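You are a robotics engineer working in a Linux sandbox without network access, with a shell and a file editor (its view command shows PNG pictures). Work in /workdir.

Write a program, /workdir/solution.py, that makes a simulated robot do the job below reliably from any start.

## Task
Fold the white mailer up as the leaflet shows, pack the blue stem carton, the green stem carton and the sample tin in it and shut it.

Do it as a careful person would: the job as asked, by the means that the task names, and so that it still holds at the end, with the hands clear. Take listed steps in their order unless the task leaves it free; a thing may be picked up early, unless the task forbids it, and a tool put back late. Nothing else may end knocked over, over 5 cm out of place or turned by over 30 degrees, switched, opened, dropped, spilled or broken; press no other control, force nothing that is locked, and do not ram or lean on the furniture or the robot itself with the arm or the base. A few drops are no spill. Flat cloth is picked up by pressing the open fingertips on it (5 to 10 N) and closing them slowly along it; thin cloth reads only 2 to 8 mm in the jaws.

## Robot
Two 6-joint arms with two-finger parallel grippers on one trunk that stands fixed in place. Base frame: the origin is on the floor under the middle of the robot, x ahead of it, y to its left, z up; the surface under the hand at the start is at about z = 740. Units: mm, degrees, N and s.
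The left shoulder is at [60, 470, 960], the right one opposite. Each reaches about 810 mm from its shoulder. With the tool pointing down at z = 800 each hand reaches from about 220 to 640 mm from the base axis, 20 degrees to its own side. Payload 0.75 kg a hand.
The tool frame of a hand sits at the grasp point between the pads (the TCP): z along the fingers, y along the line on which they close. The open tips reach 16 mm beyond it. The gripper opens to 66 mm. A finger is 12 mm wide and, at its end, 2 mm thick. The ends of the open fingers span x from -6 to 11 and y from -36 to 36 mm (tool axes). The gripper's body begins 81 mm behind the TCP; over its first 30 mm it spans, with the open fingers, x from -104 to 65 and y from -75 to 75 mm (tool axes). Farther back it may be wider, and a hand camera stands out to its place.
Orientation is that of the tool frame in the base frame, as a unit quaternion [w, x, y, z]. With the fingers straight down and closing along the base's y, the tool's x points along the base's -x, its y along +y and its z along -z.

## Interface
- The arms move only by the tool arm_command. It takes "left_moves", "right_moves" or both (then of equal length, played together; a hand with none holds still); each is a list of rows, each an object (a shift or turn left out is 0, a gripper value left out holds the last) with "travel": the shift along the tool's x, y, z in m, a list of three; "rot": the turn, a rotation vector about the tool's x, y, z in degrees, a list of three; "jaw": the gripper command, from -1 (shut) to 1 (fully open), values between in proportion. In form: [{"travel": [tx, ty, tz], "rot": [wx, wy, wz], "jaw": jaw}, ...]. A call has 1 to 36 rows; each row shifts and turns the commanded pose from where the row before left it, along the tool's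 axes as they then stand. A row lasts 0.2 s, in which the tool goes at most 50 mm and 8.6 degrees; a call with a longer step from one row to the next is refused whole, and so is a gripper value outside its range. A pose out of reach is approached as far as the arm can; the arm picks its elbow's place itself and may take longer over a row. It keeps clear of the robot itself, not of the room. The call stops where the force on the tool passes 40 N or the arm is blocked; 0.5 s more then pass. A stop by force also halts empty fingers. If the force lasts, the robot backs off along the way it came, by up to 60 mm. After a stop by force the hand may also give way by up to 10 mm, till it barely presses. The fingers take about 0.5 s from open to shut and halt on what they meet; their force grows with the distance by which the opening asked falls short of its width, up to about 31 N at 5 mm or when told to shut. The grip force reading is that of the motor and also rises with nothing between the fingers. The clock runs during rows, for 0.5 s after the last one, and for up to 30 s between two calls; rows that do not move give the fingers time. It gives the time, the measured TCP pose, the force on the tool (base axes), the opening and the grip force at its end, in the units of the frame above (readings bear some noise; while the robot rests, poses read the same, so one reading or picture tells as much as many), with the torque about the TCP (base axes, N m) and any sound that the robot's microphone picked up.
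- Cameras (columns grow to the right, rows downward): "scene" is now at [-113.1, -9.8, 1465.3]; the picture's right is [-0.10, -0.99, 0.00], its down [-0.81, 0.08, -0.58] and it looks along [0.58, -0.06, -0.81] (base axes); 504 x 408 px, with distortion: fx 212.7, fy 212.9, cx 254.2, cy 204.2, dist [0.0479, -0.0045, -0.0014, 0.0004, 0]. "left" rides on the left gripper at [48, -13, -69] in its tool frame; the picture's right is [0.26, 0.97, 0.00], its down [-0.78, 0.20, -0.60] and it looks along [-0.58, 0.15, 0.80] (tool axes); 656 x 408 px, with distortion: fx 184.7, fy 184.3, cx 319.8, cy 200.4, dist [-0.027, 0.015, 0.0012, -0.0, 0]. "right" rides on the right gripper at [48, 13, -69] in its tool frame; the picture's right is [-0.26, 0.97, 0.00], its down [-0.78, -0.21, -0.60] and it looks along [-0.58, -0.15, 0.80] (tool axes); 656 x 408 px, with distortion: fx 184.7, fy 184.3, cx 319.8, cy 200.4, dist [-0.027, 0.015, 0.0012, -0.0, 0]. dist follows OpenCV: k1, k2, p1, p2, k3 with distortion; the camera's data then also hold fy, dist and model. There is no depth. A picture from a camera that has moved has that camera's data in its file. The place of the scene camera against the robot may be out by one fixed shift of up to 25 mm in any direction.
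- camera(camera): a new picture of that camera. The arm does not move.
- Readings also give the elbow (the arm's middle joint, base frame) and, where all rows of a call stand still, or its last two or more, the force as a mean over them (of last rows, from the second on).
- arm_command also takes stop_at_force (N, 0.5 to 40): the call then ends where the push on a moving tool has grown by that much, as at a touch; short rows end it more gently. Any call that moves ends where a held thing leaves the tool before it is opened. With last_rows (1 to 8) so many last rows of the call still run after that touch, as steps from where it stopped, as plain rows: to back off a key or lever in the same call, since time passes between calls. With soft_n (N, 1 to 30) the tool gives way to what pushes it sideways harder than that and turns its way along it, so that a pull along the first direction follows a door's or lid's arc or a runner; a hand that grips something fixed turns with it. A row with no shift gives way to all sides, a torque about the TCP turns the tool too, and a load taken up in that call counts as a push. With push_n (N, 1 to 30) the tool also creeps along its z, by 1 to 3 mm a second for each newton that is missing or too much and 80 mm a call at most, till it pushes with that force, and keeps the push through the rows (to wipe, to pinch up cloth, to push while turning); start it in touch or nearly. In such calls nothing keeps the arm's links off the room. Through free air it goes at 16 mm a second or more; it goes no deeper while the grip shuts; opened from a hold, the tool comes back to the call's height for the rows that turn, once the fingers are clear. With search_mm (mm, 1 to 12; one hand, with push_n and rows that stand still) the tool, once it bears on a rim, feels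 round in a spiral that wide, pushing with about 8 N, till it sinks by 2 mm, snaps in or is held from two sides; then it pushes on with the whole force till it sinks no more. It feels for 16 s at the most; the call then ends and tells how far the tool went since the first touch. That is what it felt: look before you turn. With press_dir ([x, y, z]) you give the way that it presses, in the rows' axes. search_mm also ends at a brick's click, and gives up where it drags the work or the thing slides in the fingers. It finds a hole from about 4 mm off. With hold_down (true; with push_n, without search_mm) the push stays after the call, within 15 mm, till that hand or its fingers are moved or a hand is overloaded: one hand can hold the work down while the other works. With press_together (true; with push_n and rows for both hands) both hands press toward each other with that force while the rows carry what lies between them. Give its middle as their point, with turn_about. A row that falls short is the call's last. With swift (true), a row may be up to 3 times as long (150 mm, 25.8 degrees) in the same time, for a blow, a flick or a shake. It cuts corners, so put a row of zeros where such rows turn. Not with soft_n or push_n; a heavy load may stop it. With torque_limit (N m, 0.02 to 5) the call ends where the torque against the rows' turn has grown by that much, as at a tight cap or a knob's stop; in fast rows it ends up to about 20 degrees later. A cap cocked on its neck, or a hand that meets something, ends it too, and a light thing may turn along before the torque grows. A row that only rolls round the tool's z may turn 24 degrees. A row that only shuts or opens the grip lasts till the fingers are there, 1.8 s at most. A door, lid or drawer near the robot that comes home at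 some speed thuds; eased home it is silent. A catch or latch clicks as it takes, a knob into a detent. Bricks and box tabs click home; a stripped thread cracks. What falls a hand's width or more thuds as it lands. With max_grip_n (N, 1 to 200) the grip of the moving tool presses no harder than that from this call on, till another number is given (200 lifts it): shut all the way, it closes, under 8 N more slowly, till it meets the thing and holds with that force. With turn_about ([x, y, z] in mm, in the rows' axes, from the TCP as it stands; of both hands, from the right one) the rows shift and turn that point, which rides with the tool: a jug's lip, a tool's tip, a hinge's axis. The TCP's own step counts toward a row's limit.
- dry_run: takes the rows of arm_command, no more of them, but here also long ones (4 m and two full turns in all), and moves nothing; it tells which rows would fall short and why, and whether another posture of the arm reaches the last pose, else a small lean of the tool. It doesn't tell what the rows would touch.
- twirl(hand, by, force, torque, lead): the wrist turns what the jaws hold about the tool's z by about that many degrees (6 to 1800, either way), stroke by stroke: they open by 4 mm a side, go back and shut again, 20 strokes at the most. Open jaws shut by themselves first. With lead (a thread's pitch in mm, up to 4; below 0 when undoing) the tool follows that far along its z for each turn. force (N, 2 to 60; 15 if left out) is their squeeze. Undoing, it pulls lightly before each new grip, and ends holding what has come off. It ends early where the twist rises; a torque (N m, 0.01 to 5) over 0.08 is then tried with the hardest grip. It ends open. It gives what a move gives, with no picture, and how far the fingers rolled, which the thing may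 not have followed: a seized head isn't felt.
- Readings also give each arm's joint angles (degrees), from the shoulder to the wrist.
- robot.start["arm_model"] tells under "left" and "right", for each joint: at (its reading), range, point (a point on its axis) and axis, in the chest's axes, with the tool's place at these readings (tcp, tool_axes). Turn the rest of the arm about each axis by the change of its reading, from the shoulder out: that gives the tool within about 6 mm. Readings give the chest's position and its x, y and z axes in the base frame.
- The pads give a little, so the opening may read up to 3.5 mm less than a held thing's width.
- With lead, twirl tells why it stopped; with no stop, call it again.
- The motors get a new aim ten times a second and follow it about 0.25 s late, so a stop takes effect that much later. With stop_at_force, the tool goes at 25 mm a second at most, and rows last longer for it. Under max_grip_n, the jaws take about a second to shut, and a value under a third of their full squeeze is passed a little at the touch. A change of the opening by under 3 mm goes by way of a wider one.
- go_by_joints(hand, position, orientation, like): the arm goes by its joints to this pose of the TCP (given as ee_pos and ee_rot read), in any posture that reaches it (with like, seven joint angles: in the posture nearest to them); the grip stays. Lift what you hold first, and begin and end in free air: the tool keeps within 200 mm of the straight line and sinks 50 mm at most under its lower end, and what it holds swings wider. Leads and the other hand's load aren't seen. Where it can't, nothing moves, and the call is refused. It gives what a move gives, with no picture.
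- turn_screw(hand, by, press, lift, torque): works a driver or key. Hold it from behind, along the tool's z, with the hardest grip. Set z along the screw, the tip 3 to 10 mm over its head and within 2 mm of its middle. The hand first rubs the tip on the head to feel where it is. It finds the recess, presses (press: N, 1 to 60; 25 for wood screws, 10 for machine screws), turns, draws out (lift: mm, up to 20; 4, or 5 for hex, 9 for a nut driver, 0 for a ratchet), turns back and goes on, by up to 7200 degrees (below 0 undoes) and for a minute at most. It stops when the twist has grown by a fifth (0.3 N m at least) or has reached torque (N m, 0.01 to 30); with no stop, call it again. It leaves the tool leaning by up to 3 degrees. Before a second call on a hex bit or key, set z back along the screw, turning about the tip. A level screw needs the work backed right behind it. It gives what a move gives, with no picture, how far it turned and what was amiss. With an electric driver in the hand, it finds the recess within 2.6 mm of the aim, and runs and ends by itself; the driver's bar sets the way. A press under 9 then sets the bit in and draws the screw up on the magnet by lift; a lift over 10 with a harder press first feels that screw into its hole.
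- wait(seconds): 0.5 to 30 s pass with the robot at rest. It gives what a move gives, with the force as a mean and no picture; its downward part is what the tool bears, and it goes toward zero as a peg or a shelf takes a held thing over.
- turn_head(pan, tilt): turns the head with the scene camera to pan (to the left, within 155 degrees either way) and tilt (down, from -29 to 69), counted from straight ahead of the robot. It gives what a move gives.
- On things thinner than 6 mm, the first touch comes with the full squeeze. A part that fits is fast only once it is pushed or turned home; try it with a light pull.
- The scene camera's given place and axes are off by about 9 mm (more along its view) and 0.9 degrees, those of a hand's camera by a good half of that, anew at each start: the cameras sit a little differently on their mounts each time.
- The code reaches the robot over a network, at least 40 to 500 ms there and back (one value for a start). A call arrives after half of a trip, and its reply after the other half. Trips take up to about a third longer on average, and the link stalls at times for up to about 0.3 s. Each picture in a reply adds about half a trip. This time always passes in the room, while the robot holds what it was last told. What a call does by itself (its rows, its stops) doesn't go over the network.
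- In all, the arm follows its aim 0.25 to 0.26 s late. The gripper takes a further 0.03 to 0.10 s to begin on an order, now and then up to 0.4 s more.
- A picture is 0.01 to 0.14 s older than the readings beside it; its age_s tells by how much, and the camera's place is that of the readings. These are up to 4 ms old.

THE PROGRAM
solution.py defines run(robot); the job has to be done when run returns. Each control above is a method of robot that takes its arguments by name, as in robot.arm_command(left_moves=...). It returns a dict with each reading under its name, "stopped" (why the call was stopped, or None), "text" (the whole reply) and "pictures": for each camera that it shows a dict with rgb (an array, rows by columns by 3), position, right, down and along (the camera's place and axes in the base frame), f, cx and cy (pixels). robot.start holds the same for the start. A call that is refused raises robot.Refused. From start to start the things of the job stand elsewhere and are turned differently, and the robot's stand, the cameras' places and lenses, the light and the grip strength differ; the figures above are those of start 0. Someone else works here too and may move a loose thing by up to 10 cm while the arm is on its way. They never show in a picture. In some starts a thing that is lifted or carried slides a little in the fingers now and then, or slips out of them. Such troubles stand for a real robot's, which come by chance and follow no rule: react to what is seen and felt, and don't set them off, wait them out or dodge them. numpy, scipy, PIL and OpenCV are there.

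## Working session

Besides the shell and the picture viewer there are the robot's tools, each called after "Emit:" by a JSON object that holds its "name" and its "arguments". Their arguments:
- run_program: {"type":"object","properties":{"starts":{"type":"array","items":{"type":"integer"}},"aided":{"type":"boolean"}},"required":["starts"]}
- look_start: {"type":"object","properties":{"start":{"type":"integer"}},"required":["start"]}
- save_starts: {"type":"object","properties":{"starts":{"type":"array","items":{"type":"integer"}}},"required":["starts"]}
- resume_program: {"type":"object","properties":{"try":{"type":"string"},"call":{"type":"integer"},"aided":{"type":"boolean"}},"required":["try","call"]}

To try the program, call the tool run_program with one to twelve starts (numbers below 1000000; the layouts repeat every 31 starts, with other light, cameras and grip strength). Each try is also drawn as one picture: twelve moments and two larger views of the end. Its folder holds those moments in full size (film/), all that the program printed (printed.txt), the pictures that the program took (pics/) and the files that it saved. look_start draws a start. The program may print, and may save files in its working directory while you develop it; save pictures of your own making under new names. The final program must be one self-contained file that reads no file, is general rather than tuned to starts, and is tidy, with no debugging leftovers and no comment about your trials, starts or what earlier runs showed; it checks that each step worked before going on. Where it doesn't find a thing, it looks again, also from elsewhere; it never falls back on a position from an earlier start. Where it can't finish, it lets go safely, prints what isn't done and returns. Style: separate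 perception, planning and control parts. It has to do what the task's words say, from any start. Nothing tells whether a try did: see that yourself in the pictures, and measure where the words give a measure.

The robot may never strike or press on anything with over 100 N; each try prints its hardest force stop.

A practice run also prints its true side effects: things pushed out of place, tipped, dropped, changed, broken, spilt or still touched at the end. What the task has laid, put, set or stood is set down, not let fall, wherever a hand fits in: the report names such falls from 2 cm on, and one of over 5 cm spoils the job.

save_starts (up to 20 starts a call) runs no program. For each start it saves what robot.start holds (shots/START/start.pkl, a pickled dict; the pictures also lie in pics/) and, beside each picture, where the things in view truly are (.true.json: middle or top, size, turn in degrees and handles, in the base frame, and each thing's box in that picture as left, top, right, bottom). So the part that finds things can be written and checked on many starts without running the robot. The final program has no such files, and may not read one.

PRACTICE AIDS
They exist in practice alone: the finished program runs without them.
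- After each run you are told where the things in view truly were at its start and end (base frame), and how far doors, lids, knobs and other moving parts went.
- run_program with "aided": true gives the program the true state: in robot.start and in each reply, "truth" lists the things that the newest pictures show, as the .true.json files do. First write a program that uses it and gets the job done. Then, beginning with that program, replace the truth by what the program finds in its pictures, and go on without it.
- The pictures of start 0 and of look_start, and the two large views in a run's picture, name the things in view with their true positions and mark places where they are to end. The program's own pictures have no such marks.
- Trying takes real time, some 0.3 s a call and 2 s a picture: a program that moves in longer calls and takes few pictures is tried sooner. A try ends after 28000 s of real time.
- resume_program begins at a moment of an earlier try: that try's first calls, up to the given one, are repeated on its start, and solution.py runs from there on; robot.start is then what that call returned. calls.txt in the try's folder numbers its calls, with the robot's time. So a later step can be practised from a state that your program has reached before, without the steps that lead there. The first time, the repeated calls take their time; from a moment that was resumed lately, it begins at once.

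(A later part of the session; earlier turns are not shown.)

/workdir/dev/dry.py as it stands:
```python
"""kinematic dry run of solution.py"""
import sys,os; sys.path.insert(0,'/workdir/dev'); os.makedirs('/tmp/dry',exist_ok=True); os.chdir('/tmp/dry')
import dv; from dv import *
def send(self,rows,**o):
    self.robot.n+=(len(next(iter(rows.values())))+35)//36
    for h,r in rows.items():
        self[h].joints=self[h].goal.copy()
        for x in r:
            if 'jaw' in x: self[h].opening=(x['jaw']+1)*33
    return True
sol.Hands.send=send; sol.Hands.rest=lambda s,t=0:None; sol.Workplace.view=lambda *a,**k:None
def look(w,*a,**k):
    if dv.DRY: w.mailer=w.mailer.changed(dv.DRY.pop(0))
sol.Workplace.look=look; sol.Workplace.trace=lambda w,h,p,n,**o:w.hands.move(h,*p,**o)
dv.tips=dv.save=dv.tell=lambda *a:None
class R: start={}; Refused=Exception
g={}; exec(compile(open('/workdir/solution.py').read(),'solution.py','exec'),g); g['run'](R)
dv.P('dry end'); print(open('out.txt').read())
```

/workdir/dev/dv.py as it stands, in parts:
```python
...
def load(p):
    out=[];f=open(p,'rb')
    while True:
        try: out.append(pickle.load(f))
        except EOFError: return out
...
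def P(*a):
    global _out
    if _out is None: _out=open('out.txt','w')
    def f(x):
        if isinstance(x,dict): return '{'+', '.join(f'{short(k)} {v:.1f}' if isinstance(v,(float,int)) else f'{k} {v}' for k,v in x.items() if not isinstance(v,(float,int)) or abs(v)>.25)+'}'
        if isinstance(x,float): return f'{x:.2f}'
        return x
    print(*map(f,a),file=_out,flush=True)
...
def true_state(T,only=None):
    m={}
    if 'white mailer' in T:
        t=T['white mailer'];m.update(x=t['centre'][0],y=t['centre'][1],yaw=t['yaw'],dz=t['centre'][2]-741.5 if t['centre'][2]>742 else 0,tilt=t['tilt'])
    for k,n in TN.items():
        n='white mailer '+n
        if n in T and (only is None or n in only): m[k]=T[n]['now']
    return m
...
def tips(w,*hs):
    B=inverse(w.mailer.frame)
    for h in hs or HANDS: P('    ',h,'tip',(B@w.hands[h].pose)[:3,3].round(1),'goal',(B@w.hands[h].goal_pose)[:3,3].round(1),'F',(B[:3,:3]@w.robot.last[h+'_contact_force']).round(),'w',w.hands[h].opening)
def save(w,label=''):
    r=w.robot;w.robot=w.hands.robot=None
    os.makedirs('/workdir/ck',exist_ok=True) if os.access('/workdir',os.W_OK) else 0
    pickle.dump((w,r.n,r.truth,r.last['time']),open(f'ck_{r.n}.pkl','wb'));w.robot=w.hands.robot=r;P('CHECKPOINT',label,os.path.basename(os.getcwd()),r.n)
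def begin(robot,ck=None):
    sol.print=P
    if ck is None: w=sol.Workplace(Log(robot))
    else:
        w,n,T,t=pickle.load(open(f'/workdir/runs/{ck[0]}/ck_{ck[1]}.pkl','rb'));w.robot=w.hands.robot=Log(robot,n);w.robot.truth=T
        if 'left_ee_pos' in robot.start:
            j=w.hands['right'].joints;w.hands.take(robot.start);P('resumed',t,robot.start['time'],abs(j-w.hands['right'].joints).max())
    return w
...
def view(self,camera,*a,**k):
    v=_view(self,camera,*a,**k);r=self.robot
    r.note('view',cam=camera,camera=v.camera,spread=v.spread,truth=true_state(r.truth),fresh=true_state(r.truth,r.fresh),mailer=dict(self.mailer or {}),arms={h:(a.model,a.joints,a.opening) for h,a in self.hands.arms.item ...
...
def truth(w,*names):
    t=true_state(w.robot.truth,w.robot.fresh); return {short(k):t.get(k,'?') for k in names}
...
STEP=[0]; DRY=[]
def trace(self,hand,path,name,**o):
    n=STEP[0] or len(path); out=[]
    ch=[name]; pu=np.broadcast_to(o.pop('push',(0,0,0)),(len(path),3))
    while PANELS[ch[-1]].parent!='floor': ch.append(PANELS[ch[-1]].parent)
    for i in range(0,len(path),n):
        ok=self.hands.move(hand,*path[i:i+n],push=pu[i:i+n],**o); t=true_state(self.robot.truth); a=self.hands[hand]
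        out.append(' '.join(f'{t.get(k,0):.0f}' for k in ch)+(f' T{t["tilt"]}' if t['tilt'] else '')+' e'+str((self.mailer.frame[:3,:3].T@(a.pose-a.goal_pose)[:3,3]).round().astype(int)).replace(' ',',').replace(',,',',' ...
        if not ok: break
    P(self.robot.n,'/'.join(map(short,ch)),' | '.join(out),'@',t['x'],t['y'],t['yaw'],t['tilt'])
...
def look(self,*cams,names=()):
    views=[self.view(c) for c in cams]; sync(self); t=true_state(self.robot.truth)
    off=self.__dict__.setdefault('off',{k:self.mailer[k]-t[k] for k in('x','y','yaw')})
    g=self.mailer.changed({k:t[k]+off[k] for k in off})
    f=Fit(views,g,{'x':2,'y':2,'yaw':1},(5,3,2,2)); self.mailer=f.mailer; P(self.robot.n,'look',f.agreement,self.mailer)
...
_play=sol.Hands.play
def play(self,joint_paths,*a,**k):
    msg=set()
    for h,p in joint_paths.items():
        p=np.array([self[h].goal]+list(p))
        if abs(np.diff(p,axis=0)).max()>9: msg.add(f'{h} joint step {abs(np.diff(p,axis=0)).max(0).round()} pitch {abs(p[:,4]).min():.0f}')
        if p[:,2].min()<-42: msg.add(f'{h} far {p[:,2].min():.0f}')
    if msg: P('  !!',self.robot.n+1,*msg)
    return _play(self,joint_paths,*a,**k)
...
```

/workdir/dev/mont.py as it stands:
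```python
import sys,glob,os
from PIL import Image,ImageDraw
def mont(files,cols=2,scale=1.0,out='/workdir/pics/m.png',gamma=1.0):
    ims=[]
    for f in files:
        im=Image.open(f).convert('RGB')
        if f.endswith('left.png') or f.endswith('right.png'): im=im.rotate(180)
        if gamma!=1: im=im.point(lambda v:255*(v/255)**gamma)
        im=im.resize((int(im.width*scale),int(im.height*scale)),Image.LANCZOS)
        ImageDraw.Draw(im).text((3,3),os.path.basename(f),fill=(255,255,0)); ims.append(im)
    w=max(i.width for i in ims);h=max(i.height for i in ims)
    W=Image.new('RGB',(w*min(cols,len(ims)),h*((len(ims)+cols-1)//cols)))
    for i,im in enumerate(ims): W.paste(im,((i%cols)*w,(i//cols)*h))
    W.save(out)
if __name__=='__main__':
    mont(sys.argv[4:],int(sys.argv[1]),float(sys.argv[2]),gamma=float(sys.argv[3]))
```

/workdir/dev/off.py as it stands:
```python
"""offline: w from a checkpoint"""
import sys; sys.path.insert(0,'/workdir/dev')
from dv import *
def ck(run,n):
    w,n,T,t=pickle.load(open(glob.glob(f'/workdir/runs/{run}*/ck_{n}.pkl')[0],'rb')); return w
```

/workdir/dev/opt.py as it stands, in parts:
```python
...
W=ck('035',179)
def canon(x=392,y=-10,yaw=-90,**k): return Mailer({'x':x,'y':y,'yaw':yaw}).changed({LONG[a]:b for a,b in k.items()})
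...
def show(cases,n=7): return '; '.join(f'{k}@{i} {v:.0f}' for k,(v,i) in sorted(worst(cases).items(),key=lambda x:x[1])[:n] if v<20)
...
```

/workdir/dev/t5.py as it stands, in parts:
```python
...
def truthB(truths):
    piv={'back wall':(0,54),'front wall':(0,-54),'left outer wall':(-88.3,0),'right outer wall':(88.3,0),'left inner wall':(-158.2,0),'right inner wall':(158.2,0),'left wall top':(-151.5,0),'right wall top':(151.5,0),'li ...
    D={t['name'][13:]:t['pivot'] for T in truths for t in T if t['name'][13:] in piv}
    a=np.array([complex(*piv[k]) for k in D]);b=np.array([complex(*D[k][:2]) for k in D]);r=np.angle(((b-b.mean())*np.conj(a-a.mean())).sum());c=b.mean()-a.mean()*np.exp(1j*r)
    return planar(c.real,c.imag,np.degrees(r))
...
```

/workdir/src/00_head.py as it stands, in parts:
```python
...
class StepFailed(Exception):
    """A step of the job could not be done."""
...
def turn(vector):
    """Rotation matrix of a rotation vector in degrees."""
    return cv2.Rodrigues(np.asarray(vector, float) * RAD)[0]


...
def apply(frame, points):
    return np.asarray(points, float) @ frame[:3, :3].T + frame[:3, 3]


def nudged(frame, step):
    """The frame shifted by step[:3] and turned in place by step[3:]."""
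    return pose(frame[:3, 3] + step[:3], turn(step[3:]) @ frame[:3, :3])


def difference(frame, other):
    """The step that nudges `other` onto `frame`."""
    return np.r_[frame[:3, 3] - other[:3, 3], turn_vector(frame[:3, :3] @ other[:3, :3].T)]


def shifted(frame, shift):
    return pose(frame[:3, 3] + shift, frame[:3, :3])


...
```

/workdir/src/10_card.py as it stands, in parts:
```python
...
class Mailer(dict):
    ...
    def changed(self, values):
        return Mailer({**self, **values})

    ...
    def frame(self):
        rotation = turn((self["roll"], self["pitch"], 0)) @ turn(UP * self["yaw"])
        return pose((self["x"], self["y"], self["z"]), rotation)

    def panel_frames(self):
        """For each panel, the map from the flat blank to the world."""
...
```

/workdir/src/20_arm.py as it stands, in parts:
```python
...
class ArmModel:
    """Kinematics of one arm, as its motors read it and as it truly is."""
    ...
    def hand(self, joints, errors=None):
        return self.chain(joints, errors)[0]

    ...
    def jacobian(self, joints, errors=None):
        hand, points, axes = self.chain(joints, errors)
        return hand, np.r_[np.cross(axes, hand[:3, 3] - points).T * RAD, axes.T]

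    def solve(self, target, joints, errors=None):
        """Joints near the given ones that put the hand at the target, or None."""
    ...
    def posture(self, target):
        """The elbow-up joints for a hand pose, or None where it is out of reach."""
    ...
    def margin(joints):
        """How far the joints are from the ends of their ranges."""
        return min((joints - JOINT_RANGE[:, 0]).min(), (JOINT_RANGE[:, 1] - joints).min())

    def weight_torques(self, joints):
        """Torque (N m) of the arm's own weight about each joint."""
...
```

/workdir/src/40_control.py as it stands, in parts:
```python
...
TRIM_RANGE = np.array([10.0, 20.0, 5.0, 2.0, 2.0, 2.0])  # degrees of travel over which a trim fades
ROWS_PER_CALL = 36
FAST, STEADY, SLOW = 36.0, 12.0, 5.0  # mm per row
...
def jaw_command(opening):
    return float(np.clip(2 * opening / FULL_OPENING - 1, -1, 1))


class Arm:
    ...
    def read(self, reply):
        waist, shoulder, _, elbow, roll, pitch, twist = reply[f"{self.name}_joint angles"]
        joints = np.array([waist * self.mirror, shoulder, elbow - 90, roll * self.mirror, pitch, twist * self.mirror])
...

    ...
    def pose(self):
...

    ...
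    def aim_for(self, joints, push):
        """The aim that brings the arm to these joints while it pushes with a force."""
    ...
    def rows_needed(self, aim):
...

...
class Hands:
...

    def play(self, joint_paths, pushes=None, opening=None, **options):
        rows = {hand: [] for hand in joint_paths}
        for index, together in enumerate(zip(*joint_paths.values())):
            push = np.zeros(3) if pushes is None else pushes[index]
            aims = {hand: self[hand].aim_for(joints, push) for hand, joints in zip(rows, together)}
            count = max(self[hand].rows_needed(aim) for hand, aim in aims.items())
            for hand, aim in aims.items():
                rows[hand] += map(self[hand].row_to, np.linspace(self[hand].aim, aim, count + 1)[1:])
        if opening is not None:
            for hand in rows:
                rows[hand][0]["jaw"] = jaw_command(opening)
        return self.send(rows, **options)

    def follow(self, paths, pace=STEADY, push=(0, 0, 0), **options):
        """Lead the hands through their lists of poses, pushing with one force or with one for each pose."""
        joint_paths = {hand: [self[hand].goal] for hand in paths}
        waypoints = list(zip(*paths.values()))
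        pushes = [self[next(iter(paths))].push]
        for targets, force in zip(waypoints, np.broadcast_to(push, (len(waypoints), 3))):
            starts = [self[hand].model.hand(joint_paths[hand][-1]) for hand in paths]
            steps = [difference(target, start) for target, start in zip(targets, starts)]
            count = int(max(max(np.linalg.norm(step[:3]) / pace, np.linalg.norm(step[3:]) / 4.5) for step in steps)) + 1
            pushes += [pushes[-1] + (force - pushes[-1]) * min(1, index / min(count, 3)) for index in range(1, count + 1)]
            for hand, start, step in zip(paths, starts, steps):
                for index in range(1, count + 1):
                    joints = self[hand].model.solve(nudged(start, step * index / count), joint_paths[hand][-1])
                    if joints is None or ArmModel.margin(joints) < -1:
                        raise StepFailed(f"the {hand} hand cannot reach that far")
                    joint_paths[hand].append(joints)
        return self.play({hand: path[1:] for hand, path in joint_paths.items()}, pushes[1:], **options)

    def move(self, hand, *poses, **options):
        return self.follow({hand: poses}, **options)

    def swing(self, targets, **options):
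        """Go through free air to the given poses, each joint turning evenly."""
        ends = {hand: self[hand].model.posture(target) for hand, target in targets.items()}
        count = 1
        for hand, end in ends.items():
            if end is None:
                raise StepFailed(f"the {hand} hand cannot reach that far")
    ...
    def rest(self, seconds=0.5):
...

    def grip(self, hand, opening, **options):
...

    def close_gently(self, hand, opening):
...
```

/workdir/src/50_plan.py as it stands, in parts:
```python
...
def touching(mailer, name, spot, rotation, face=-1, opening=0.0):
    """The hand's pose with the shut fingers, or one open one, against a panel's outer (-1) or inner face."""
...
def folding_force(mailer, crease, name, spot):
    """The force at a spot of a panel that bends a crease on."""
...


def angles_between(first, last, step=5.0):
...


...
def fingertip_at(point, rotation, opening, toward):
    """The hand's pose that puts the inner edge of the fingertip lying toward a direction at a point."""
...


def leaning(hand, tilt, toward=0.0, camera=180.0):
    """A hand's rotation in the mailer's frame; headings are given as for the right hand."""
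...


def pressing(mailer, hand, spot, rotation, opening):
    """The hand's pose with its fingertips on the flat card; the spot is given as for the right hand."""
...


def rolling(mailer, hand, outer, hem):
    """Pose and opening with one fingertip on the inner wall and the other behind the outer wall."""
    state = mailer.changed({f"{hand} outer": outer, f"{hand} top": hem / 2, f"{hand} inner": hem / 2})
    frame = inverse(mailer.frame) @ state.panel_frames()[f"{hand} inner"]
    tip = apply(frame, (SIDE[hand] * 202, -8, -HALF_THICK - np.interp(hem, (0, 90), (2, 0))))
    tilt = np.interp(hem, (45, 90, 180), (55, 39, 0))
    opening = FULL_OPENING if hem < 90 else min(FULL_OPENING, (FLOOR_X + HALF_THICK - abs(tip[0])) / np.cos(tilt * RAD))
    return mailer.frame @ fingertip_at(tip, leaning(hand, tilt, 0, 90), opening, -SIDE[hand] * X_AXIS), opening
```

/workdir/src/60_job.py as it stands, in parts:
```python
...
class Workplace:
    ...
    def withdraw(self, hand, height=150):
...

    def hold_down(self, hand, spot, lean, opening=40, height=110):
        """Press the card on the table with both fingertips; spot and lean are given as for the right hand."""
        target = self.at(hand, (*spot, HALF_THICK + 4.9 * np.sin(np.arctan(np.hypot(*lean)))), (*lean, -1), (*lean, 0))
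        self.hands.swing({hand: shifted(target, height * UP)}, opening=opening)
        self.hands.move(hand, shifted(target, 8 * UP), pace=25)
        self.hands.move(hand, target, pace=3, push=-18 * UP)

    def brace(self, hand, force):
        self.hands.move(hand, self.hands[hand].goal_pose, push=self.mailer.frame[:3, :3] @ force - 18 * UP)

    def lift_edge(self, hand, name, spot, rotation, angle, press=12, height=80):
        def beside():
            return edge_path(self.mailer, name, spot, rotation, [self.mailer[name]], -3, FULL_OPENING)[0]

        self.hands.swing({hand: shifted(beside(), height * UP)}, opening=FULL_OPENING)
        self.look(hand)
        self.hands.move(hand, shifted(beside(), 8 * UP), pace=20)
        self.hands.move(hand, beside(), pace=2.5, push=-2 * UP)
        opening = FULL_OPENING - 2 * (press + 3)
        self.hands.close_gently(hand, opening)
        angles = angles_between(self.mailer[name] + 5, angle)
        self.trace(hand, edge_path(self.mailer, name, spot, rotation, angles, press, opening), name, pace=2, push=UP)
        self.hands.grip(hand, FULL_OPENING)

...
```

```bash
cd /workdir && python3 - <<'E'
s=open('src/50_plan.py').read()
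s=s.replace("tilt = np.interp(hem, (45, 90, 180), (55, 39, 0))","tilt = np.interp(hem, (100, 170), (22, 0))")
s=s.replace("leaning(hand, tilt, 0, 90)","turn(X_AXIS * 8) @ leaning(hand, tilt, 0, 90)").replace("(SIDE[hand] * 202, -8,","(SIDE[hand] * 204, -2,").replace("np.interp(hem, (0, 90), (2, 0))","np.interp(hem, (0, 90), (2, 1))")
open('src/50_plan.py','w').write(s)
s=open('src/60_job.py').read()
a=s.index("    def hold_down"); b=s.index("    def brace")
s=s[:a]+'''    def hold_down(self, hand, spot, lean, opening=40, height=110):
        """Press the card on the table with both fingertips; spot and lean are given as for the right hand."""
        target = pressing(self.mailer, hand, spot, leaning(hand, *lean), opening)
        self.hands.swing({hand: shifted(target, height * UP)}, opening=opening)
        self.hands.move(hand, shifted(target, 8 * UP), pace=25)
        self.hands.move(hand, target, pace=3, push=-18 * UP)

'''+s[b:]
open('src/60_job.py','w').write(s)
E
cat > /tmp/a.py <<'E'
import sys; sys.path.insert(0,'/workdir/dev')
from opt import *
for hs in ((45,-10,(18,-35,90)),(25,-10,(12,-85,90))):
  for o,h in ((45,0),(90,45),(90,90),(90,135),(90,180)):
    M=canon(back=85,front=84,lid=2,Rbe=90,Rfe=90,Router=o,Rtop=h/2,Rinner=h/2); T,op=rolling(M,'right',o,h); L=pressing(M,'left',hs[:2],leaning('left',*hs[2]),40)
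    print(W.hands['right'].model.posture(T),round(op),show([(M,{'right':(T,op,['Rinner','Router','Rtop']),'left':(L,40,['floor'])})],4))
  print(W.hands['left'].model.posture(L),W.hands['left'].joints)
E
python3 /tmp/a.py
```

```text
None 66 r.reach@0 -60; l.pitch@0 18; l.cam-Lwing@0 18; l.cam-lid@0 19
[  43.57   24.04   12.63   18.65   34.3  -153.39] 66 r.cam-tuck@0 14; r.joint@0 16; l.pitch@0 18; l.cam-Lwing@0 18
[  45.68   29.98    9.59   18.85   31.02 -152.11] 56 r.f+-Rbe@0 8; r.cam-Rwing@0 8; r.f+-Rfe@0 9; hands@0 10
[  48.89   35.54    3.23    1.92   38.4  -134.97] 43 hands@0 -0; r.f+-Rfe@0 8; r.f+-Rbe@0 9; r.cam-Rwing@0 9
[  50.98   39.58   -2.34   -8.25   48.79 -125.55] 11 hands@0 -6; r.r+-Rtop@0 1; r.r+-Router@0 1; r.r--Rinner@0 1
[-53.29  40.54  -0.33  -3.3   29.7  127.14] [ -44.98   33.42   -2.26  -44.19   36.32 -107.3 ]
None 66 r.reach@0 -60; l.joint@0 16; l.r--front@0 18; l.r--Lfe@0 18
[  43.57   24.04   12.63   18.65   34.3  -153.39] 66 l.rail-Rinner@0 -22; hands@0 -6; r.cam-tuck@0 14; r.joint@0 16
[  45.68   29.98    9.59   18.85   31.02 -152.11] 56 hands@0 -24; l.r+-Rinner@0 -13; r.f+-Rbe@0 8; r.cam-Rwing@0 8
[  48.89   35.54    3.23    1.92   38.4  -134.97] 43 hands@0 -26; r.f+-Rfe@0 8; r.f+-Rbe@0 9; r.cam-Rwing@0 9
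[  50.98   39.58   -2.34   -8.25   48.79 -125.55] 11 hands@0 -25; r.r+-Rtop@0 1; r.r+-Router@0 1; r.r--Rinner@0 1
[-58.43  49.51 -18.85   9.75  50.66 114.53] [ -44.98   33.42   -2.26  -44.19   36.32 -107.3 ]
```

```bash
cd /workdir && python3 - <<'E'
s=open('src/50_plan.py').read()
s=s.replace("leaning(hand, tilt, 0, 90)","leaning(hand, tilt, 0, np.interp(outer, (45, 90), (65, 90)))")
open('src/50_plan.py','w').write(s)
s=open('src/60_job.py').read()
s=s.replace('''    def hold_down(''','''    def approach(self, hand, target, opening):
        """Swing to a pose in free air; a long twist of the wrist is made beside the mailer."""
        arm = self.hands[hand]
        joints = arm.model.posture(target)
        if joints is not None and abs(joints[5] - arm.goal[5]) > 70:
            beside = self.mailer.frame @ pose((SIDE[hand] * 220, -20, 170), leaning(hand, 0, 0, 290))
            self.hands.swing({hand: beside}, opening=opening)
        self.hands.swing({hand: target}, opening=opening)

    def hold_down(''')
s=s.replace("self.hands.swing({hand: shifted(target, height * UP)}, opening=opening)","self.approach(hand, shifted(target, height * UP), opening)")
s=s.replace("self.hands.swing({hand: shifted(beside(), height * UP)}, opening=FULL_OPENING)","self.approach(hand, shifted(beside(), height * UP), FULL_OPENING)")
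open('src/60_job.py','w').write(s)
E
cat > solution.py <<'E'
import sys; sys.path.insert(0,'/workdir/dev')
from dv import *
@main
def run(robot):
    w=begin(robot,('038_start14',241)); H=w.hands
    DRY[:]=[{'right back ear':-5},{'right back ear':70},{'right front ear':70},{},{'right outer':40}]
    w.withdraw('left',100)
    H.swing({'right':w.mailer.frame@pose((190,0,110),leaning('right',35,0,180))},opening=66); w.look('right')
    w.hold_down('left',(48,-6),(25,-18,90),30,170); tips(w,'left')
    for wall,s,l0,l1 in (('back',1,(45,-11,152),(45,-16,152)),('front',-1,(40,0,190),(44,0,190))):
        ear=f'right {wall} ear'; M=w.mailer; B=M.frame
        def arc(A): return [touching(M.changed({ear:a}),ear,(122,s*76),leaning('right',*(np.array(l0)+np.subtract(l1,l0)*max(a,0)/124))) for a in A]
        def force(A): return [folding_force(M.changed({ear:a}),ear,ear,(122,s*76))*np.clip(a/100,0,1.2) for a in A]
        T=arc([M[ear]-14])[0]; T0=shifted(T,-70*T[:3,2])
        w.approach('right',T0,0); H.move('right',T)
        STEP[0]=4; A=angles_between(0,124)
        w.trace('right',arc(A),ear,pace=4,push=force(A)); H.rest(4); w.view('right'); P(truth(w,ear,wall))
        STEP[0]=0; w.trace('right',arc(angles_between(124,55)),ear,pace=6)
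        g=H['right'].goal_pose; H.move('right',shifted(g,-90*g[:3,2])); H.grip('right',66); w.look('right')
    save(w)
    w.brace('left',(3,0,0)); STEP[0]=3
    w.lift_edge('right','right outer',(220,0),leaning('right',12.4,0,270),80,8)
    w.withdraw('right',170); w.look('right','scene')
    save(w)
    M=w.mailer; o=M['right outer']; T,op=rolling(M,'right',o,0); B=M.frame
    R=B[:3,:3].T@T[:3,:3]
    def hook(o,gap): return fingertip_at(apply(M.changed({'right outer':o}).panel_frames()['right inner'],(220,0,-1.5))+gap*B[:3,0]-18*UP,rolling(M,'right',o,0)[0][:3,:3],66,-B[:3,0])
    w.approach('right',shifted(hook(o,12),60*UP),66); H.move('right',hook(o,12))
    STEP[0]=1
    w.trace('right',[hook(o,3),hook(60,3),hook(75,3),rolling(M,'right',90,10)[0]],'right inner',pace=5)
    for hem in (30,50,70,90,110,130,150,165,180):
        T,op=rolling(M,'right',90,hem)
        F=folding_force(M.changed({'right outer':90,'right top':hem/2,'right inner':hem/2}),'right inner','right inner',(204,0))*(1 if hem<=90 else UP)
        w.trace('right',[T],'right inner',pace=3,push=F,opening=op)
        if hem in(90,150): w.view('right'); w.view('left')
    H.grip('right',0); H.rest(3); w.view('left'); P(truth(w,'right outer','right top','right inner','front','back')); tips(w)
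    H.grip('right',30); w.withdraw('right',130); H.grip('right',66); w.look('right','left','scene')
    save(w)
E
python3 dev/dry.py
```

```text
{Rbe ?, back ?}
{Rfe ?, front ?}
{Router ?, Rtop ?, Rinner ?, front ?, back ?}
dry end
```

```bash
cd /workdir && python3 - <<'E'
s=open('src/40_control.py').read()
a=s.index("    def play("); b=s.index("    def move(")
s=s[:a]+'''    def play(self, joint_paths, pushes=None, opening=None, **options):
        """Lead the hands through their lists of joints, with one opening or with one for each step."""
        rows = {hand: [] for hand in joint_paths}
        steps = list(zip(*joint_paths.values()))
        openings, ordered = np.broadcast_to(np.array(opening, float), len(steps)), np.inf
        for index, together in enumerate(steps):
            push = np.zeros(3) if pushes is None else pushes[index]
            aims = {hand: self[hand].aim_for(joints, push) for hand, joints in zip(rows, together)}
            count = max(self[hand].rows_needed(aim) for hand, aim in aims.items())
            for hand, aim in aims.items():
                rows[hand] += map(self[hand].row_to, np.linspace(self[hand].aim, aim, count + 1)[1:])
            if abs(openings[index] - ordered) > FINEST_JAW_STEP:
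                ordered = openings[index]
                for hand in rows:
                    rows[hand][-count]["jaw"] = jaw_command(ordered)
        return self.send(rows, **options)

    def follow(self, paths, pace=STEADY, push=(0, 0, 0), opening=None, **options):
        """Lead the hands through their lists of poses; push and opening are given once or for each pose."""
        joint_paths = {hand: [self[hand].goal] for hand in paths}
        waypoints = list(zip(*paths.values()))
        first = self[next(iter(paths))]
        pushes, arrivals = [first.push], [0]
        for targets, force in zip(waypoints, np.broadcast_to(push, (len(waypoints), 3))):
            starts = [self[hand].model.hand(joint_paths[hand][-1]) for hand in paths]
            steps = [difference(target, start) for target, start in zip(targets, starts)]
            count = int(max(max(np.linalg.norm(step[:3]) / pace, np.linalg.norm(step[3:]) / 4.5) for step in steps)) + 1
            pushes += [pushes[-1] + (force - pushes[-1]) * min(1, index / min(count, 3)) for index in range(1, count + 1)]
            arrivals.append(arrivals[-1] + count)
            for hand, start, step in zip(paths, starts, steps):
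                for index in range(1, count + 1):
                    joints = self[hand].model.solve(nudged(start, step * index / count), joint_paths[hand][-1])
                    if joints is None or ArmModel.margin(joints) < -1:
                        raise StepFailed(f"the {hand} hand cannot reach that far")
                    joint_paths[hand].append(joints)
        if np.ndim(opening):
            opening = np.interp(np.arange(1, len(pushes)), arrivals, np.r_[first.opening, opening])
        return self.play({hand: path[1:] for hand, path in joint_paths.items()}, pushes[1:], opening, **options)

'''+s[b:]
s=s.replace("ROWS_PER_CALL = 36","FINEST_JAW_STEP = 3.2\nROWS_PER_CALL = 36")
open('src/40_control.py','w').write(s)
s=open('dev/dv.py').read()
s=s.replace("    while PANELS[ch[-1]]","    op=o.pop('opening',None)\n    while PANELS[ch[-1]]").replace("push=pu[i:i+n],**o)","push=pu[i:i+n],opening=op[i:i+n] if np.ndim(op) else op,**o)")
s=s.replace("t=true_state(self.robot.truth); a=self.hands[hand]\n        out.append(' '.join(f'{t.get(k,0):.0f}' for k in ch)","t=true_state(self.robot.truth,self.robot.fresh); a=self.hands[hand]\n        out.append(' '.join(f'{t[k]:.0f}' if k in t else '?' for k in ch)")
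open('dev/dv.py','w').write(s)
E
sed -i 's/push=F,opening=op)/push=F,opening=[op])/' solution.py; python3 dev/dry.py
```

```text
{Rbe ?, back ?}
{Rfe ?, front ?}
{Router ?, Rtop ?, Rinner ?, front ?, back ?}
dry end
```

Emit:
{"name": "resume_program", "arguments": {"try": "038_start14", "call": 241, "aided": true}}

```text
start 14: the program ran to its end; ended at 698 s after 94 calls; force stops 0; side effects: stem mailer is still touched; picture: runs/039_start14/film.png
truly, at the start (base frame, mm): white mailer middle [390.0, -103.0, 741.0], turned -97.0 degrees; blue stem carton middle [433.0, 169.0, 749.0], turned 9.0 degrees; white mailer inside top [394.0, -104.0, 743.0], turned -97.0 degrees; green stem carton middle [411.0, -459.0, 749.0], turned -29.0 degrees; sample tin middle [474.0, -349.0, 748.0], turned -98.0 degrees; white mailer right inner wall middle [365.0, -291.0, 741.0], turned to 0.0 degrees (shut 90.0, open 0.0); white mailer right wall top middle [370.0, -257.0, 741.0], turned to 0.0 degrees (shut 90.0, open 0.0); white mailer right outer wall middle [374.0, -222.0, 741.0], turned to -0.0 degrees (shut 90.0, open 0.0); white mailer right front ear middle [292.0, -200.0, 741.0], turned to -0.0 degrees (shut 90.0, open 0.0); white mailer right back ear middle [459.0, -222.0, 741.0], turned to 0.0 degrees (shut 90.0, open 0.0); white mailer left front ear middle [321.0, 16.0, 741.0], turned to -0.0 degrees (shut 90.0, open 0.0); white mailer right lid wing middle [545.0, -225.0, 741.0], turned to 0.0 degrees (shut 90.0, open 0.0); white mailer left outer wall middle [405.0, 16.0, 741.0], turned to -0.0 degrees (shut 90.0, open 0.0); white mailer left wall top middle [410.0, 50.0, 741.0], turned to 0.0 degrees (shut 90.0, open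 0.0); white mailer front wall middle [305.0, -92.0, 741.0], turned to 0.0 degrees (shut 90.0, open 0.0); white mailer back wall middle [475.0, -114.0, 741.0], turned to -0.0 degrees (shut 90.0, open 0.0)
truly, at the end (base frame, mm): white mailer middle [393.0, -15.0, 741.0], turned -90.0 degrees; blue stem carton middle [558.0, 166.0, 749.0], turned 0.0 degrees; white mailer inside top [397.0, -15.0, 743.0], turned -90.0 degrees; green stem carton middle [411.0, -459.0, 749.0], turned -29.0 degrees; sample tin middle [474.0, -349.0, 748.0], turned -98.0 degrees; white mailer left outer wall middle [393.0, 105.0, 742.0], turned to 0.1 degrees (shut 90.0, open 0.0); white mailer left front ear middle [330.0, 94.0, 770.0], turned to -0.8 degrees (shut 90.0, open 0.0); white mailer front wall middle [330.0, -15.0, 771.0], turned to 74.1 degrees (shut 90.0, open 0.0); white mailer left back ear middle [457.0, 94.0, 770.0], turned to -5.1 degrees (shut 90.0, open 0.0); white mailer back wall middle [455.0, -15.0, 772.0], turned to 74.6 degrees (shut 90.0, open 0.0); white mailer left wall top middle [393.0, 140.0, 742.0], turned to 0.2 degrees (shut 90.0, open 0.0); white mailer right lid wing middle [476.0, -115.0, 853.0], turned to 0.1 degrees (shut 90.0, open 0.0); white mailer right front ear middle [352.0, -107.0, 777.0], turned to 72.3 degrees (shut 90.0, open 0.0); white mailer right back ear middle [433.0, -107.0, 777.0], turned to 71.8 degrees (shut 90.0, open 0.0); white mailer right wall top middle [393.0, -159.0, 778.0], turned to 0.5 degrees (shut 90.0, open 0.0); white mailer right inner wall middle [393.0, -187.0, 797.0], turned to 0.6 degrees (shut 90.0, open 0.0)
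truly, parts that move: white mailer right inner wall turns from 90 (shut) to 0 (open) degrees: 0 at the start, 0 to 10.8 on the way, 0.6 at the end; white mailer right wall top turns from 90 (shut) to 0 (open) degrees: 0 at the start, 0 to 11.8 on the way, 0.5 at the end; white mailer right outer wall turns from 90 (shut) to 0 (open) degrees: -0 at the start, -0 to 71.1 on the way, 33.2 at the end; white mailer right front ear turns from 90 (shut) to 0 (open) degrees: -0 at the start, -1.8 to 125.8 on the way, 72.3 at the end; white mailer right back ear turns from 90 (shut) to 0 (open) degrees: 0 at the start, -17.6 to 125.4 on the way, 71.8 at the end; white mailer left front ear turns from 90 (shut) to 0 (open) degrees: -0 at the start, -0.9 to -0 on the way, -0.8 at the end; white mailer right lid wing turns from 90 (shut) to 0 (open) degrees: 0 at the start, 0 to 0.1 on the way, 0.1 at the end; white mailer left outer wall turns from 90 (shut) to 0 (open) degrees: -0 at the start, -0.1 to 1.5 on the way, 0.1 at the end
```

```bash
cd /workdir && ./o
```

```text
== /workdir/runs/039_start14
resumed 526.70 527.00 0.09
246 look 0.87 {x 391.0, y -9.8, z 741.5, yaw -90.3, front 82.8, back 83.8, lid 1.4, tuck 0.9, Lfe -0.9, Lbe -5.3, Ltop 0.3, Rfe -1.8, Rbe -2.2, Rtop 0.9, Rinner 0.9}
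     left tip [-52.5  -9.6   7.9] goal [-48.   -6.    8.8] F [-1.  0. 24.] w 29.20
263 Rbe/back 13 85 e[3,0,0] | 28 90 e[4,-1,-1] | 49 89 e[3,-1,0] | 69 88 e[3,0,0] | 94 84 e[0,0,3] | 114 83 e[2,2,3] | 124 83 e[2,2,3] @ 391.00 -13.00 -91.00 0
{Rbe 125.4, back 83.2}
266 Rbe/back 72 82 e[3,-1,1] @ 391.00 -13.00 -91.00 0
269 look 0.78 {x 390.7, y -9.9, z 741.5, yaw -90.1, front 82.8, back 82.3, lid 1.4, tuck 0.9, Lfe -0.9, Lbe -5.2, Ltop 0.3, Rfe -1.7, Rbe 71.9, Rtop 0.8, Rinner 0.9}
279 Rfe/front 13 85 e[2,0,2] | 30 89 e[1,0,1] | 50 89 e[2,1,1] | 72 89 e[2,1,1] | 94 83 e[1,1,2] | 114 78 e[1,-1,3] | 125 76 e[0,-2,2] @ 392.00 -14.00 -91.00 0
{Rfe 125.8, front 75.4}
282 Rfe/front 72 75 e[3,-1,0] @ 392.00 -14.00 -91.00 0
285 look 0.86 {x 391.1, y -10.4, z 741.5, yaw -90.0, front 75.2, back 82.3, lid 1.4, tuck 0.9, Lfe -0.8, Lbe -5.2, Ltop 0.3, Rfe 72.3, Rbe 71.9, Rtop 0.8, Rinner 0.9}
CHECKPOINT  039_start14 285
289 look 0.86 {x 391.6, y -10.3, z 741.5, yaw -90.1, front 75.2, back 82.3, lid 1.4, tuck 0.9, Lfe -0.8, Lbe -5.2, Ltop 0.3, Rfe 72.3, Rbe 71.9, Rtop 0.8, Rinner 0.9}
298 Router 7 e[5,1,0] | 17 e[4,1,1] | 32 e[3,0,2] | 47 e[3,0,2] | 61 e[3,-1,2] | 71 e[3,-1,3] @ 393.00 -14.00 -90.00 0
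303 look 0.57 {x 393.0, y -10.7, z 741.5, yaw -89.3, front 73.7, back 74.6, lid 1.1, tuck 0.8, Lfe -0.8, Lbe -5.2, Ltop 0.3, Rfe 72.3, Rbe 71.9, Router 68.5, Rtop 0.5, Rinner 0.6}
CHECKPOINT  039_start14 303
312 Rinner/Rtop/Router 1 0 33 e[3,-2,4] | 1 0 33 e[3,-3,1] | 1 0 33 e[2,-2,3] | 1 0 ? e[2,-1,2] @ 393.00 -14.00 -90.00 0
313 Rinner/Rtop/Router 1 0 33 e[-1,-3,2] @ 393.00 -15.00 -90.00 0
314 Rinner/Rtop/Router 1 0 33 e[1,-4,-2] @ 393.00 -15.00 -90.00 0
315 Rinner/Rtop/Router 1 0 33 e[3,-4,-3] @ 393.00 -15.00 -90.00 0
316 Rinner/Rtop/Router 1 0 33 e[5,-4,-4] @ 393.00 -15.00 -90.00 0
319 Rinner/Rtop/Router 1 0 33 e[4,-4,-3] @ 393.00 -15.00 -90.00 0
320 Rinner/Rtop/Router 1 0 33 e[4,-3,-2] @ 393.00 -15.00 -90.00 0
321 Rinner/Rtop/Router 1 0 33 e[4,0,0] @ 393.00 -15.00 -90.00 0
324 Rinner/Rtop/Router 1 0 33 e[3,0,2] @ 393.00 -15.00 -90.00 0
325 Rinner/Rtop/Router 1 0 33 e[1,1,4] @ 393.00 -15.00 -90.00 0
{Router 33.2, Rtop 0.5, Rinner 0.6, front 74.1, back 74.6}
     left tip [-51.6 -10.3   7.9] goal [-49.   -7.2   8.8] F [-2.  1. 21.] w 28.80
     right tip [85.8 -0.9 21.5] goal [84.5 -2.  17.4] F [ 6. -3.  3.] w 0.00
335 look 0.80 {x 392.0, y -11.5, z 741.5, yaw -89.5, front 74.1, back 74.6, lid 1.1, tuck 0.8, Lfe -0.8, Lbe -5.1, Rfe 72.3, Rbe 71.8, Router 33.2, Rtop 0.5, Rinner 0.6}
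CHECKPOINT  039_start14 335
16:56:41
```

```bash
cd /workdir && cat > solution.py <<'E'
import sys; sys.path.insert(0,'/workdir/dev')
from dv import *
@main
def run(robot):
    w=begin(robot,('039_start14',335)); H=w.hands; P(time.strftime('%T'))
    M=w.mailer; o=M['right outer']; B=M.frame
    def hook(o,gap): return fingertip_at(apply(M.changed({'right outer':o}).panel_frames()['right inner'],(220,0,-1.5))+gap*B[:3,0]-22*UP,rolling(M,'right',o,0)[0][:3,:3]@turn(UP*np.interp(o,(30,60),(15,0))),66,-B[:3,0])
    w.approach('right',shifted(hook(o,12),70*UP),66); H.move('right',hook(o,12))
    STEP[0]=1
    w.trace('right',[hook(o,0),hook(45,0),hook(60,1),hook(75,2),rolling(M,'right',90,10)[0]],'right inner',pace=5)
    for hem in (30,50,70,90,110,130,150,165,180):
        T,op=rolling(M,'right',90,hem)
        F=folding_force(M.changed({'right outer':90,'right top':hem/2,'right inner':hem/2}),'right inner','right inner',(204,0))*(1 if hem<=90 else UP)
        w.trace('right',[T],'right inner',pace=3,push=F,opening=[op]); P('    ',truth(w,'front','back','right front ear','right back ear'))
        if hem in(90,150): w.view('right'); w.view('left')
    H.close_gently('right',0); H.rest(3); w.view('left'); P(truth(w,'right outer','right top','right inner','front','back')); tips(w)
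    H.grip('right',30); w.withdraw('right',130); H.grip('right',66); w.look('right','left','scene')
    save(w)
E
python3 dev/dry.py | grep -v '?'
```

```text
dry end

16:57:03
```

Emit:
{"name": "resume_program", "arguments": {"try": "039_start14", "call": 335, "aided": true}}

```text
start 14: the program ran to its end; ended at 726 s after 17 calls; force stops 0; side effects: stem mailer is still touched; stem mailer right side is still touched; stem mailer right inner is still touched; picture: runs/040_start14/film.png
truly, at the start (base frame, mm): white mailer middle [390.0, -103.0, 741.0], turned -97.0 degrees; blue stem carton middle [433.0, 169.0, 749.0], turned 9.0 degrees; white mailer inside top [394.0, -104.0, 743.0], turned -97.0 degrees; green stem carton middle [411.0, -459.0, 749.0], turned -29.0 degrees; sample tin middle [474.0, -349.0, 748.0], turned -98.0 degrees; white mailer right inner wall middle [365.0, -291.0, 741.0], turned to 0.0 degrees (shut 90.0, open 0.0); white mailer right wall top middle [370.0, -257.0, 741.0], turned to 0.0 degrees (shut 90.0, open 0.0); white mailer right outer wall middle [374.0, -222.0, 741.0], turned to -0.0 degrees (shut 90.0, open 0.0); white mailer right front ear middle [292.0, -200.0, 741.0], turned to -0.0 degrees (shut 90.0, open 0.0); white mailer right back ear middle [459.0, -222.0, 741.0], turned to 0.0 degrees (shut 90.0, open 0.0); white mailer left front ear middle [321.0, 16.0, 741.0], turned to -0.0 degrees (shut 90.0, open 0.0); white mailer right lid wing middle [545.0, -225.0, 741.0], turned to 0.0 degrees (shut 90.0, open 0.0); white mailer left outer wall middle [405.0, 16.0, 741.0], turned to -0.0 degrees (shut 90.0, open 0.0); white mailer left wall top middle [410.0, 50.0, 741.0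], turned to 0.0 degrees (shut 90.0, open 0.0); white mailer front wall middle [305.0, -92.0, 741.0], turned to 0.0 degrees (shut 90.0, open 0.0); white mailer back wall middle [475.0, -114.0, 741.0], turned to -0.0 degrees (shut 90.0, open 0.0)
truly, at the end (base frame, mm): white mailer middle [393.0, -15.0, 741.0], turned -90.0 degrees; blue stem carton middle [558.0, 166.0, 749.0], turned 0.0 degrees; white mailer inside top [397.0, -15.0, 743.0], turned -90.0 degrees; green stem carton middle [411.0, -459.0, 749.0], turned -29.0 degrees; sample tin middle [474.0, -349.0, 748.0], turned -98.0 degrees; white mailer right inner wall middle [393.0, -81.0, 784.0], turned to 96.2 degrees (shut 90.0, open 0.0); white mailer right outer wall middle [393.0, -104.0, 773.0], turned to 88.7 degrees (shut 90.0, open 0.0); white mailer right wall top middle [393.0, -102.0, 807.0], turned to 48.1 degrees (shut 90.0, open 0.0); white mailer right front ear middle [353.0, -100.0, 777.0], turned to 89.0 degrees (shut 90.0, open 0.0); white mailer right back ear middle [433.0, -100.0, 777.0], turned to 89.0 degrees (shut 90.0, open 0.0); white mailer left outer wall middle [393.0, 105.0, 742.0], turned to 0.1 degrees (shut 90.0, open 0.0); white mailer left front ear middle [330.0, 94.0, 770.0], turned to -0.7 degrees (shut 90.0, open 0.0); white mailer front wall middle [330.0, -15.0, 771.0], turned to 73.2 degrees (shut 90.0, open 0.0); white mailer left back ear middle [458.0, 94.0, 770.0], turned to -5.1 degrees (shut 90.0, open 0.0); white mailer back wall middle [456.0, -15.0, 772.0], turned to 72.4 degrees (shut 90.0, open 0.0); white mailer left wall top middle [393.0, 140.0, 742.0], turned to 0.2 degrees (shut 90.0, open 0.0)
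truly, parts that move: white mailer right inner wall turns from 90 (shut) to 0 (open) degrees: 0 at the start, 0 to 96.2 on the way, 96.2 at the end; white mailer right wall top turns from 90 (shut) to 0 (open) degrees: 0 at the start, 0 to 63.5 on the way, 48.1 at the end; white mailer right outer wall turns from 90 (shut) to 0 (open) degrees: -0 at the start, -0 to 91.8 on the way, 88.7 at the end; white mailer right front ear turns from 90 (shut) to 0 (open) degrees: -0 at the start, -1.8 to 125.8 on the way, 89 at the end; white mailer right back ear turns from 90 (shut) to 0 (open) degrees: 0 at the start, -2.2 to 125.4 on the way, 89 at the end; white mailer left front ear turns from 90 (shut) to 0 (open) degrees: -0 at the start, -0.9 to -0 on the way, -0.7 at the end; white mailer right lid wing turns from 90 (shut) to 0 (open) degrees: 0 at the start, 0 to 0.1 on the way, 0.1 at the end; white mailer left outer wall turns from 90 (shut) to 0 (open) degrees: -0 at the start, -0.1 to 0.1 on the way, 0.1 at the end
```

```bash
cd /workdir && ./o
```

```text
== /workdir/runs/040_start14
resumed 697.10 697.50 0.05
17:00:22
343 Rinner/Rtop/Router 1 0 33 e[5,2,3] | 1 1 45 e[4,2,4] | 6 6 54 e[3,2,4] | 6 7 68 e[4,0,3] | 6 6 87 e[4,-1,3] @ 393.00 -15.00 -90.00 0
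344 Rinner/Rtop/Router 12 13 91 e[1,-1,3] @ 393.00 -15.00 -90.00 0
     {front 73.0, back 72.2, Rfe ?, Rbe 92.5}
345 Rinner/Rtop/Router 14 27 92 e[3,-2,3] @ 393.00 -15.00 -90.00 0
     {front 73.0, back 72.2, Rfe ?, Rbe 95.3}
346 Rinner/Rtop/Router 14 49 90 e[3,-2,1] @ 393.00 -15.00 -90.00 0
     {front 73.0, back 72.2, Rfe ?, Rbe 94.8}
347 Rinner/Rtop/Router 29 62 88 e[6,-2,-1] @ 393.00 -15.00 -90.00 0
     {front 73.1, back 72.2, Rfe ?, Rbe 91.2}
350 Rinner/Rtop/Router 48 64 88 e[4,-2,0] @ 393.00 -15.00 -90.00 0
     {front 73.1, back 72.3, Rfe 90.7, Rbe 91.0}
351 Rinner/Rtop/Router 72 58 88 e[3,-2,2] @ 393.00 -15.00 -90.00 0
     {front 73.1, back 72.3, Rfe 88.7, Rbe 88.6}
STOP 352 stopped in row 4 (right hand): the held thing left the tool; the commanded pose is now the meas
EXC StepFailed('a hand met more force than it may') ['dv.py:154', 'solution.py:14', 'dv.py:131', '40_control.py:165', '40_control.py:162', 'dv.py:150', '40_control.py:140', '40_control.py:122']
17:01:31
```

```bash
cd /workdir && python3 - <<'E'
import sys; sys.path.insert(0,'/workdir/dev')
from dv import *
L=[x for x in load('runs/040_start14/log.pkl') if x[0]=='arm_command']
for n,k,r in L[-4:]: print(k['n'],[round((x['jaw']+1)*33) if 'jaw' in x else '.' for x in k['right_moves']],r['right_grip_width'],r['right_grasp_force'],r['left_contact_force'],r['right_contact_force'],r['stopped'])
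E
python3 dev/mont.py 2 .8 0.8 $(ls runs/040_start14/pics/*t.png | tail -2)
```

```text
347 [64, '.', 61, '.', 58, '.'] 58.0 0.1 [0.9, 2.7, 20.9] [-6.2, -10.2, 5.9] None
350 [57, '.', '.', '.', 54] 54.0 0.2 [-0.5, 1.6, 20.2] [-6.6, -8.6, 5.4] None
351 [52, '.', 48, '.'] 47.2 0.6 [-0.1, 2.6, 20.1] [-5.5, -5.7, 5.0] None
352 [44, 40, 37, 33] 33.6 1.5 [-5.1, 4.0, 4.7] [5.1, 6.9, 2.5] stopped in row 4 (right hand): the held thing left the tool; the commanded pose is now the measured one
```

View /workdir/pics/m.png

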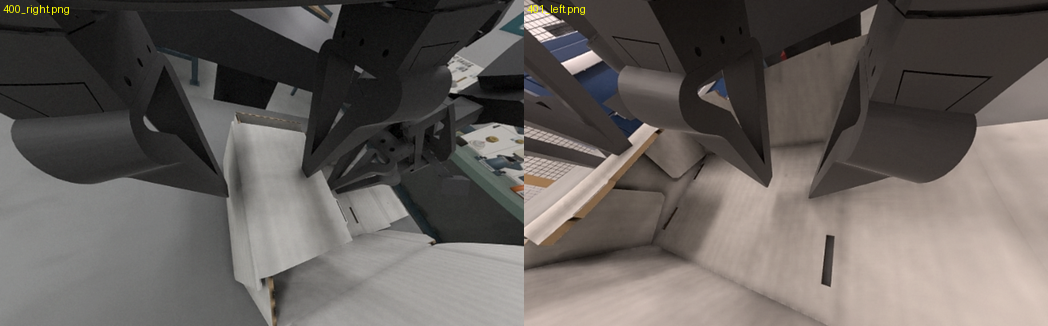

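```bash
cd /workdir && cat > dev/resync.py <<'E'
import sys; sys.path.insert(0,'/workdir/dev')
from off import *
W=ck('035',179)
def data(runs,h):
    X=[];Y=[];G=[];N=[];m=W.hands[h].model
    for run in runs:
      for f in glob.glob(f'/workdir/runs/{run}*/log.pkl'):
        last=None
        for n,k,r in load(f):
            if r and 'left_ee_pos' in r: last=(n,r)
            if n=='note' and k['name']=='servo' and last[0] in('arm_command','wait'):
                goal,aim,way,j,push,op=k['d'][h]; r=last[1]; T,J=m.jacobian(j,0*m.errors)
                F=np.array(r[h+'_contact_force']); tq=np.array(r[h+'_torque'])+np.cross((np.array(r[h+'_ee_pos'])-T[:3,3])/1000,F)
                X.append(-(J[:3].T@F/RAD/1000+J[3:].T@tq)); Y.append(aim-j); G.append(m.weight_torques(j)); N.append((run,k['n'],bool(r['stopped'])))
    return np.array(X),np.array(Y),np.array(G),N
if __name__=='__main__':
  for h in HANDS:
    X,Y,G,N=data(sys.argv[1:],h); ok=~np.array([n[2] for n in N]); print(h,len(X))
    for i in range(6):
        A=np.c_[X[:,i],G[:,i],np.ones(len(X))]; c=np.linalg.lstsq(A[ok],Y[ok,i],rcond=1e-4)[0]; e=Y[:,i]-A@c
        print(i,'K',round(1/c[0],2),'g',round(c[1],3),'c',round(c[2],3),'sd',Y[:,i].std().round(3),'->',e[ok].std().round(3),'stop',e[~ok].round(2))
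E
python3 dev/resync.py 035 037 038 039 040
```

```text
left 221
0 K -127.09 g -12.082 c -0.551 sd 0.735 -> 0.733 stop [0.02]
1 K 3.63 g -0.082 c -0.086 sd 1.134 -> 0.477 stop [2.56]
2 K 5.01 g -0.233 c 0.244 sd 0.682 -> 0.509 stop [1.28]
3 K 0.86 g -1.942 c -0.217 sd 2.183 -> 2.138 stop [0.27]
4 K 5.97 g 0.735 c -0.18 sd 0.504 -> 0.373 stop [0.4]
5 K 0.04 g 85.199 c -2.058 sd 12.207 -> 12.081 stop [-1.03]
right 221
0 K 4.84 g 3.076 c 0.257 sd 0.442 -> 0.304 stop [0.12]
1 K 2.36 g -0.042 c -0.172 sd 1.189 -> 0.742 stop [0.81]
2 K 6.1 g -0.163 c -0.076 sd 0.548 -> 0.35 stop [-1.37]
3 K 7.13 g -0.908 c 0.062 sd 0.478 -> 0.447 stop [-0.28]
4 K -83.69 g -0.55 c -0.05 sd 0.399 -> 0.366 stop [0.43]
5 K -3.27 g -0.477 c 0.062 sd 0.393 -> 0.392 stop [0.28]
```

```bash
cd /workdir && python3 - <<'E'
import sys; sys.path.insert(0,'/workdir/dev')
from resync import *
for h in HANDS:
    X,Y,G,N=data('035 037 038 039 040'.split(),h); st=np.array([n[2] for n in N]); ok0=~st&(abs(Y).max(1)<4)
    for i in range(6):
        A=np.c_[X[:,i],G[:,i]*(i>0),np.ones(len(X))]; ok=ok0
        for it in range(4):
            c=np.linalg.lstsq(A[ok],Y[ok,i],rcond=1e-4)[0]; e=Y[:,i]-A@c; ok=ok0&(abs(e)<4*np.median(abs(e))*1.5)
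        print(h,i,ok.sum(),'K',round(1/c[0],2),'g',round(c[1],3),'c',round(c[2],3),'sd',Y[ok,i].std().round(3),'->',e[ok].std().round(3),'stop',e[st].round(2))
E
```

```text
left 0 215 K 8.94 g 0.0 c -0.226 sd 0.107 -> 0.087 stop [-0.2]
left 1 206 K 3.36 g -0.118 c 0.058 sd 0.91 -> 0.175 stop [2.75]
left 2 217 K 7.22 g -0.162 c 0.244 sd 0.332 -> 0.16 stop [0.95]
left 3 217 K 1.08 g -0.735 c -0.28 sd 0.524 -> 0.306 stop [0.11]
left 4 216 K 55.88 g 1.609 c -0.216 sd 0.422 -> 0.23 stop [0.14]
left 5 213 K 0.6 g 2.695 c 0.126 sd 0.208 -> 0.161 stop [-0.05]
right 0 220 K 4.75 g 0.0 c 0.143 sd 0.443 -> 0.306 stop [0.09]
right 1 220 K 2.36 g -0.042 c -0.172 sd 1.183 -> 0.742 stop [0.81]
right 2 219 K 6.21 g -0.138 c -0.164 sd 0.521 -> 0.322 stop [-1.37]
right 3 220 K 7.13 g -0.908 c 0.062 sd 0.478 -> 0.447 stop [-0.28]
right 4 220 K -83.69 g -0.55 c -0.05 sd 0.4 -> 0.366 stop [0.43]
right 5 219 K -4.59 g -0.549 c 0.056 sd 0.377 -> 0.376 stop [0.29]
```

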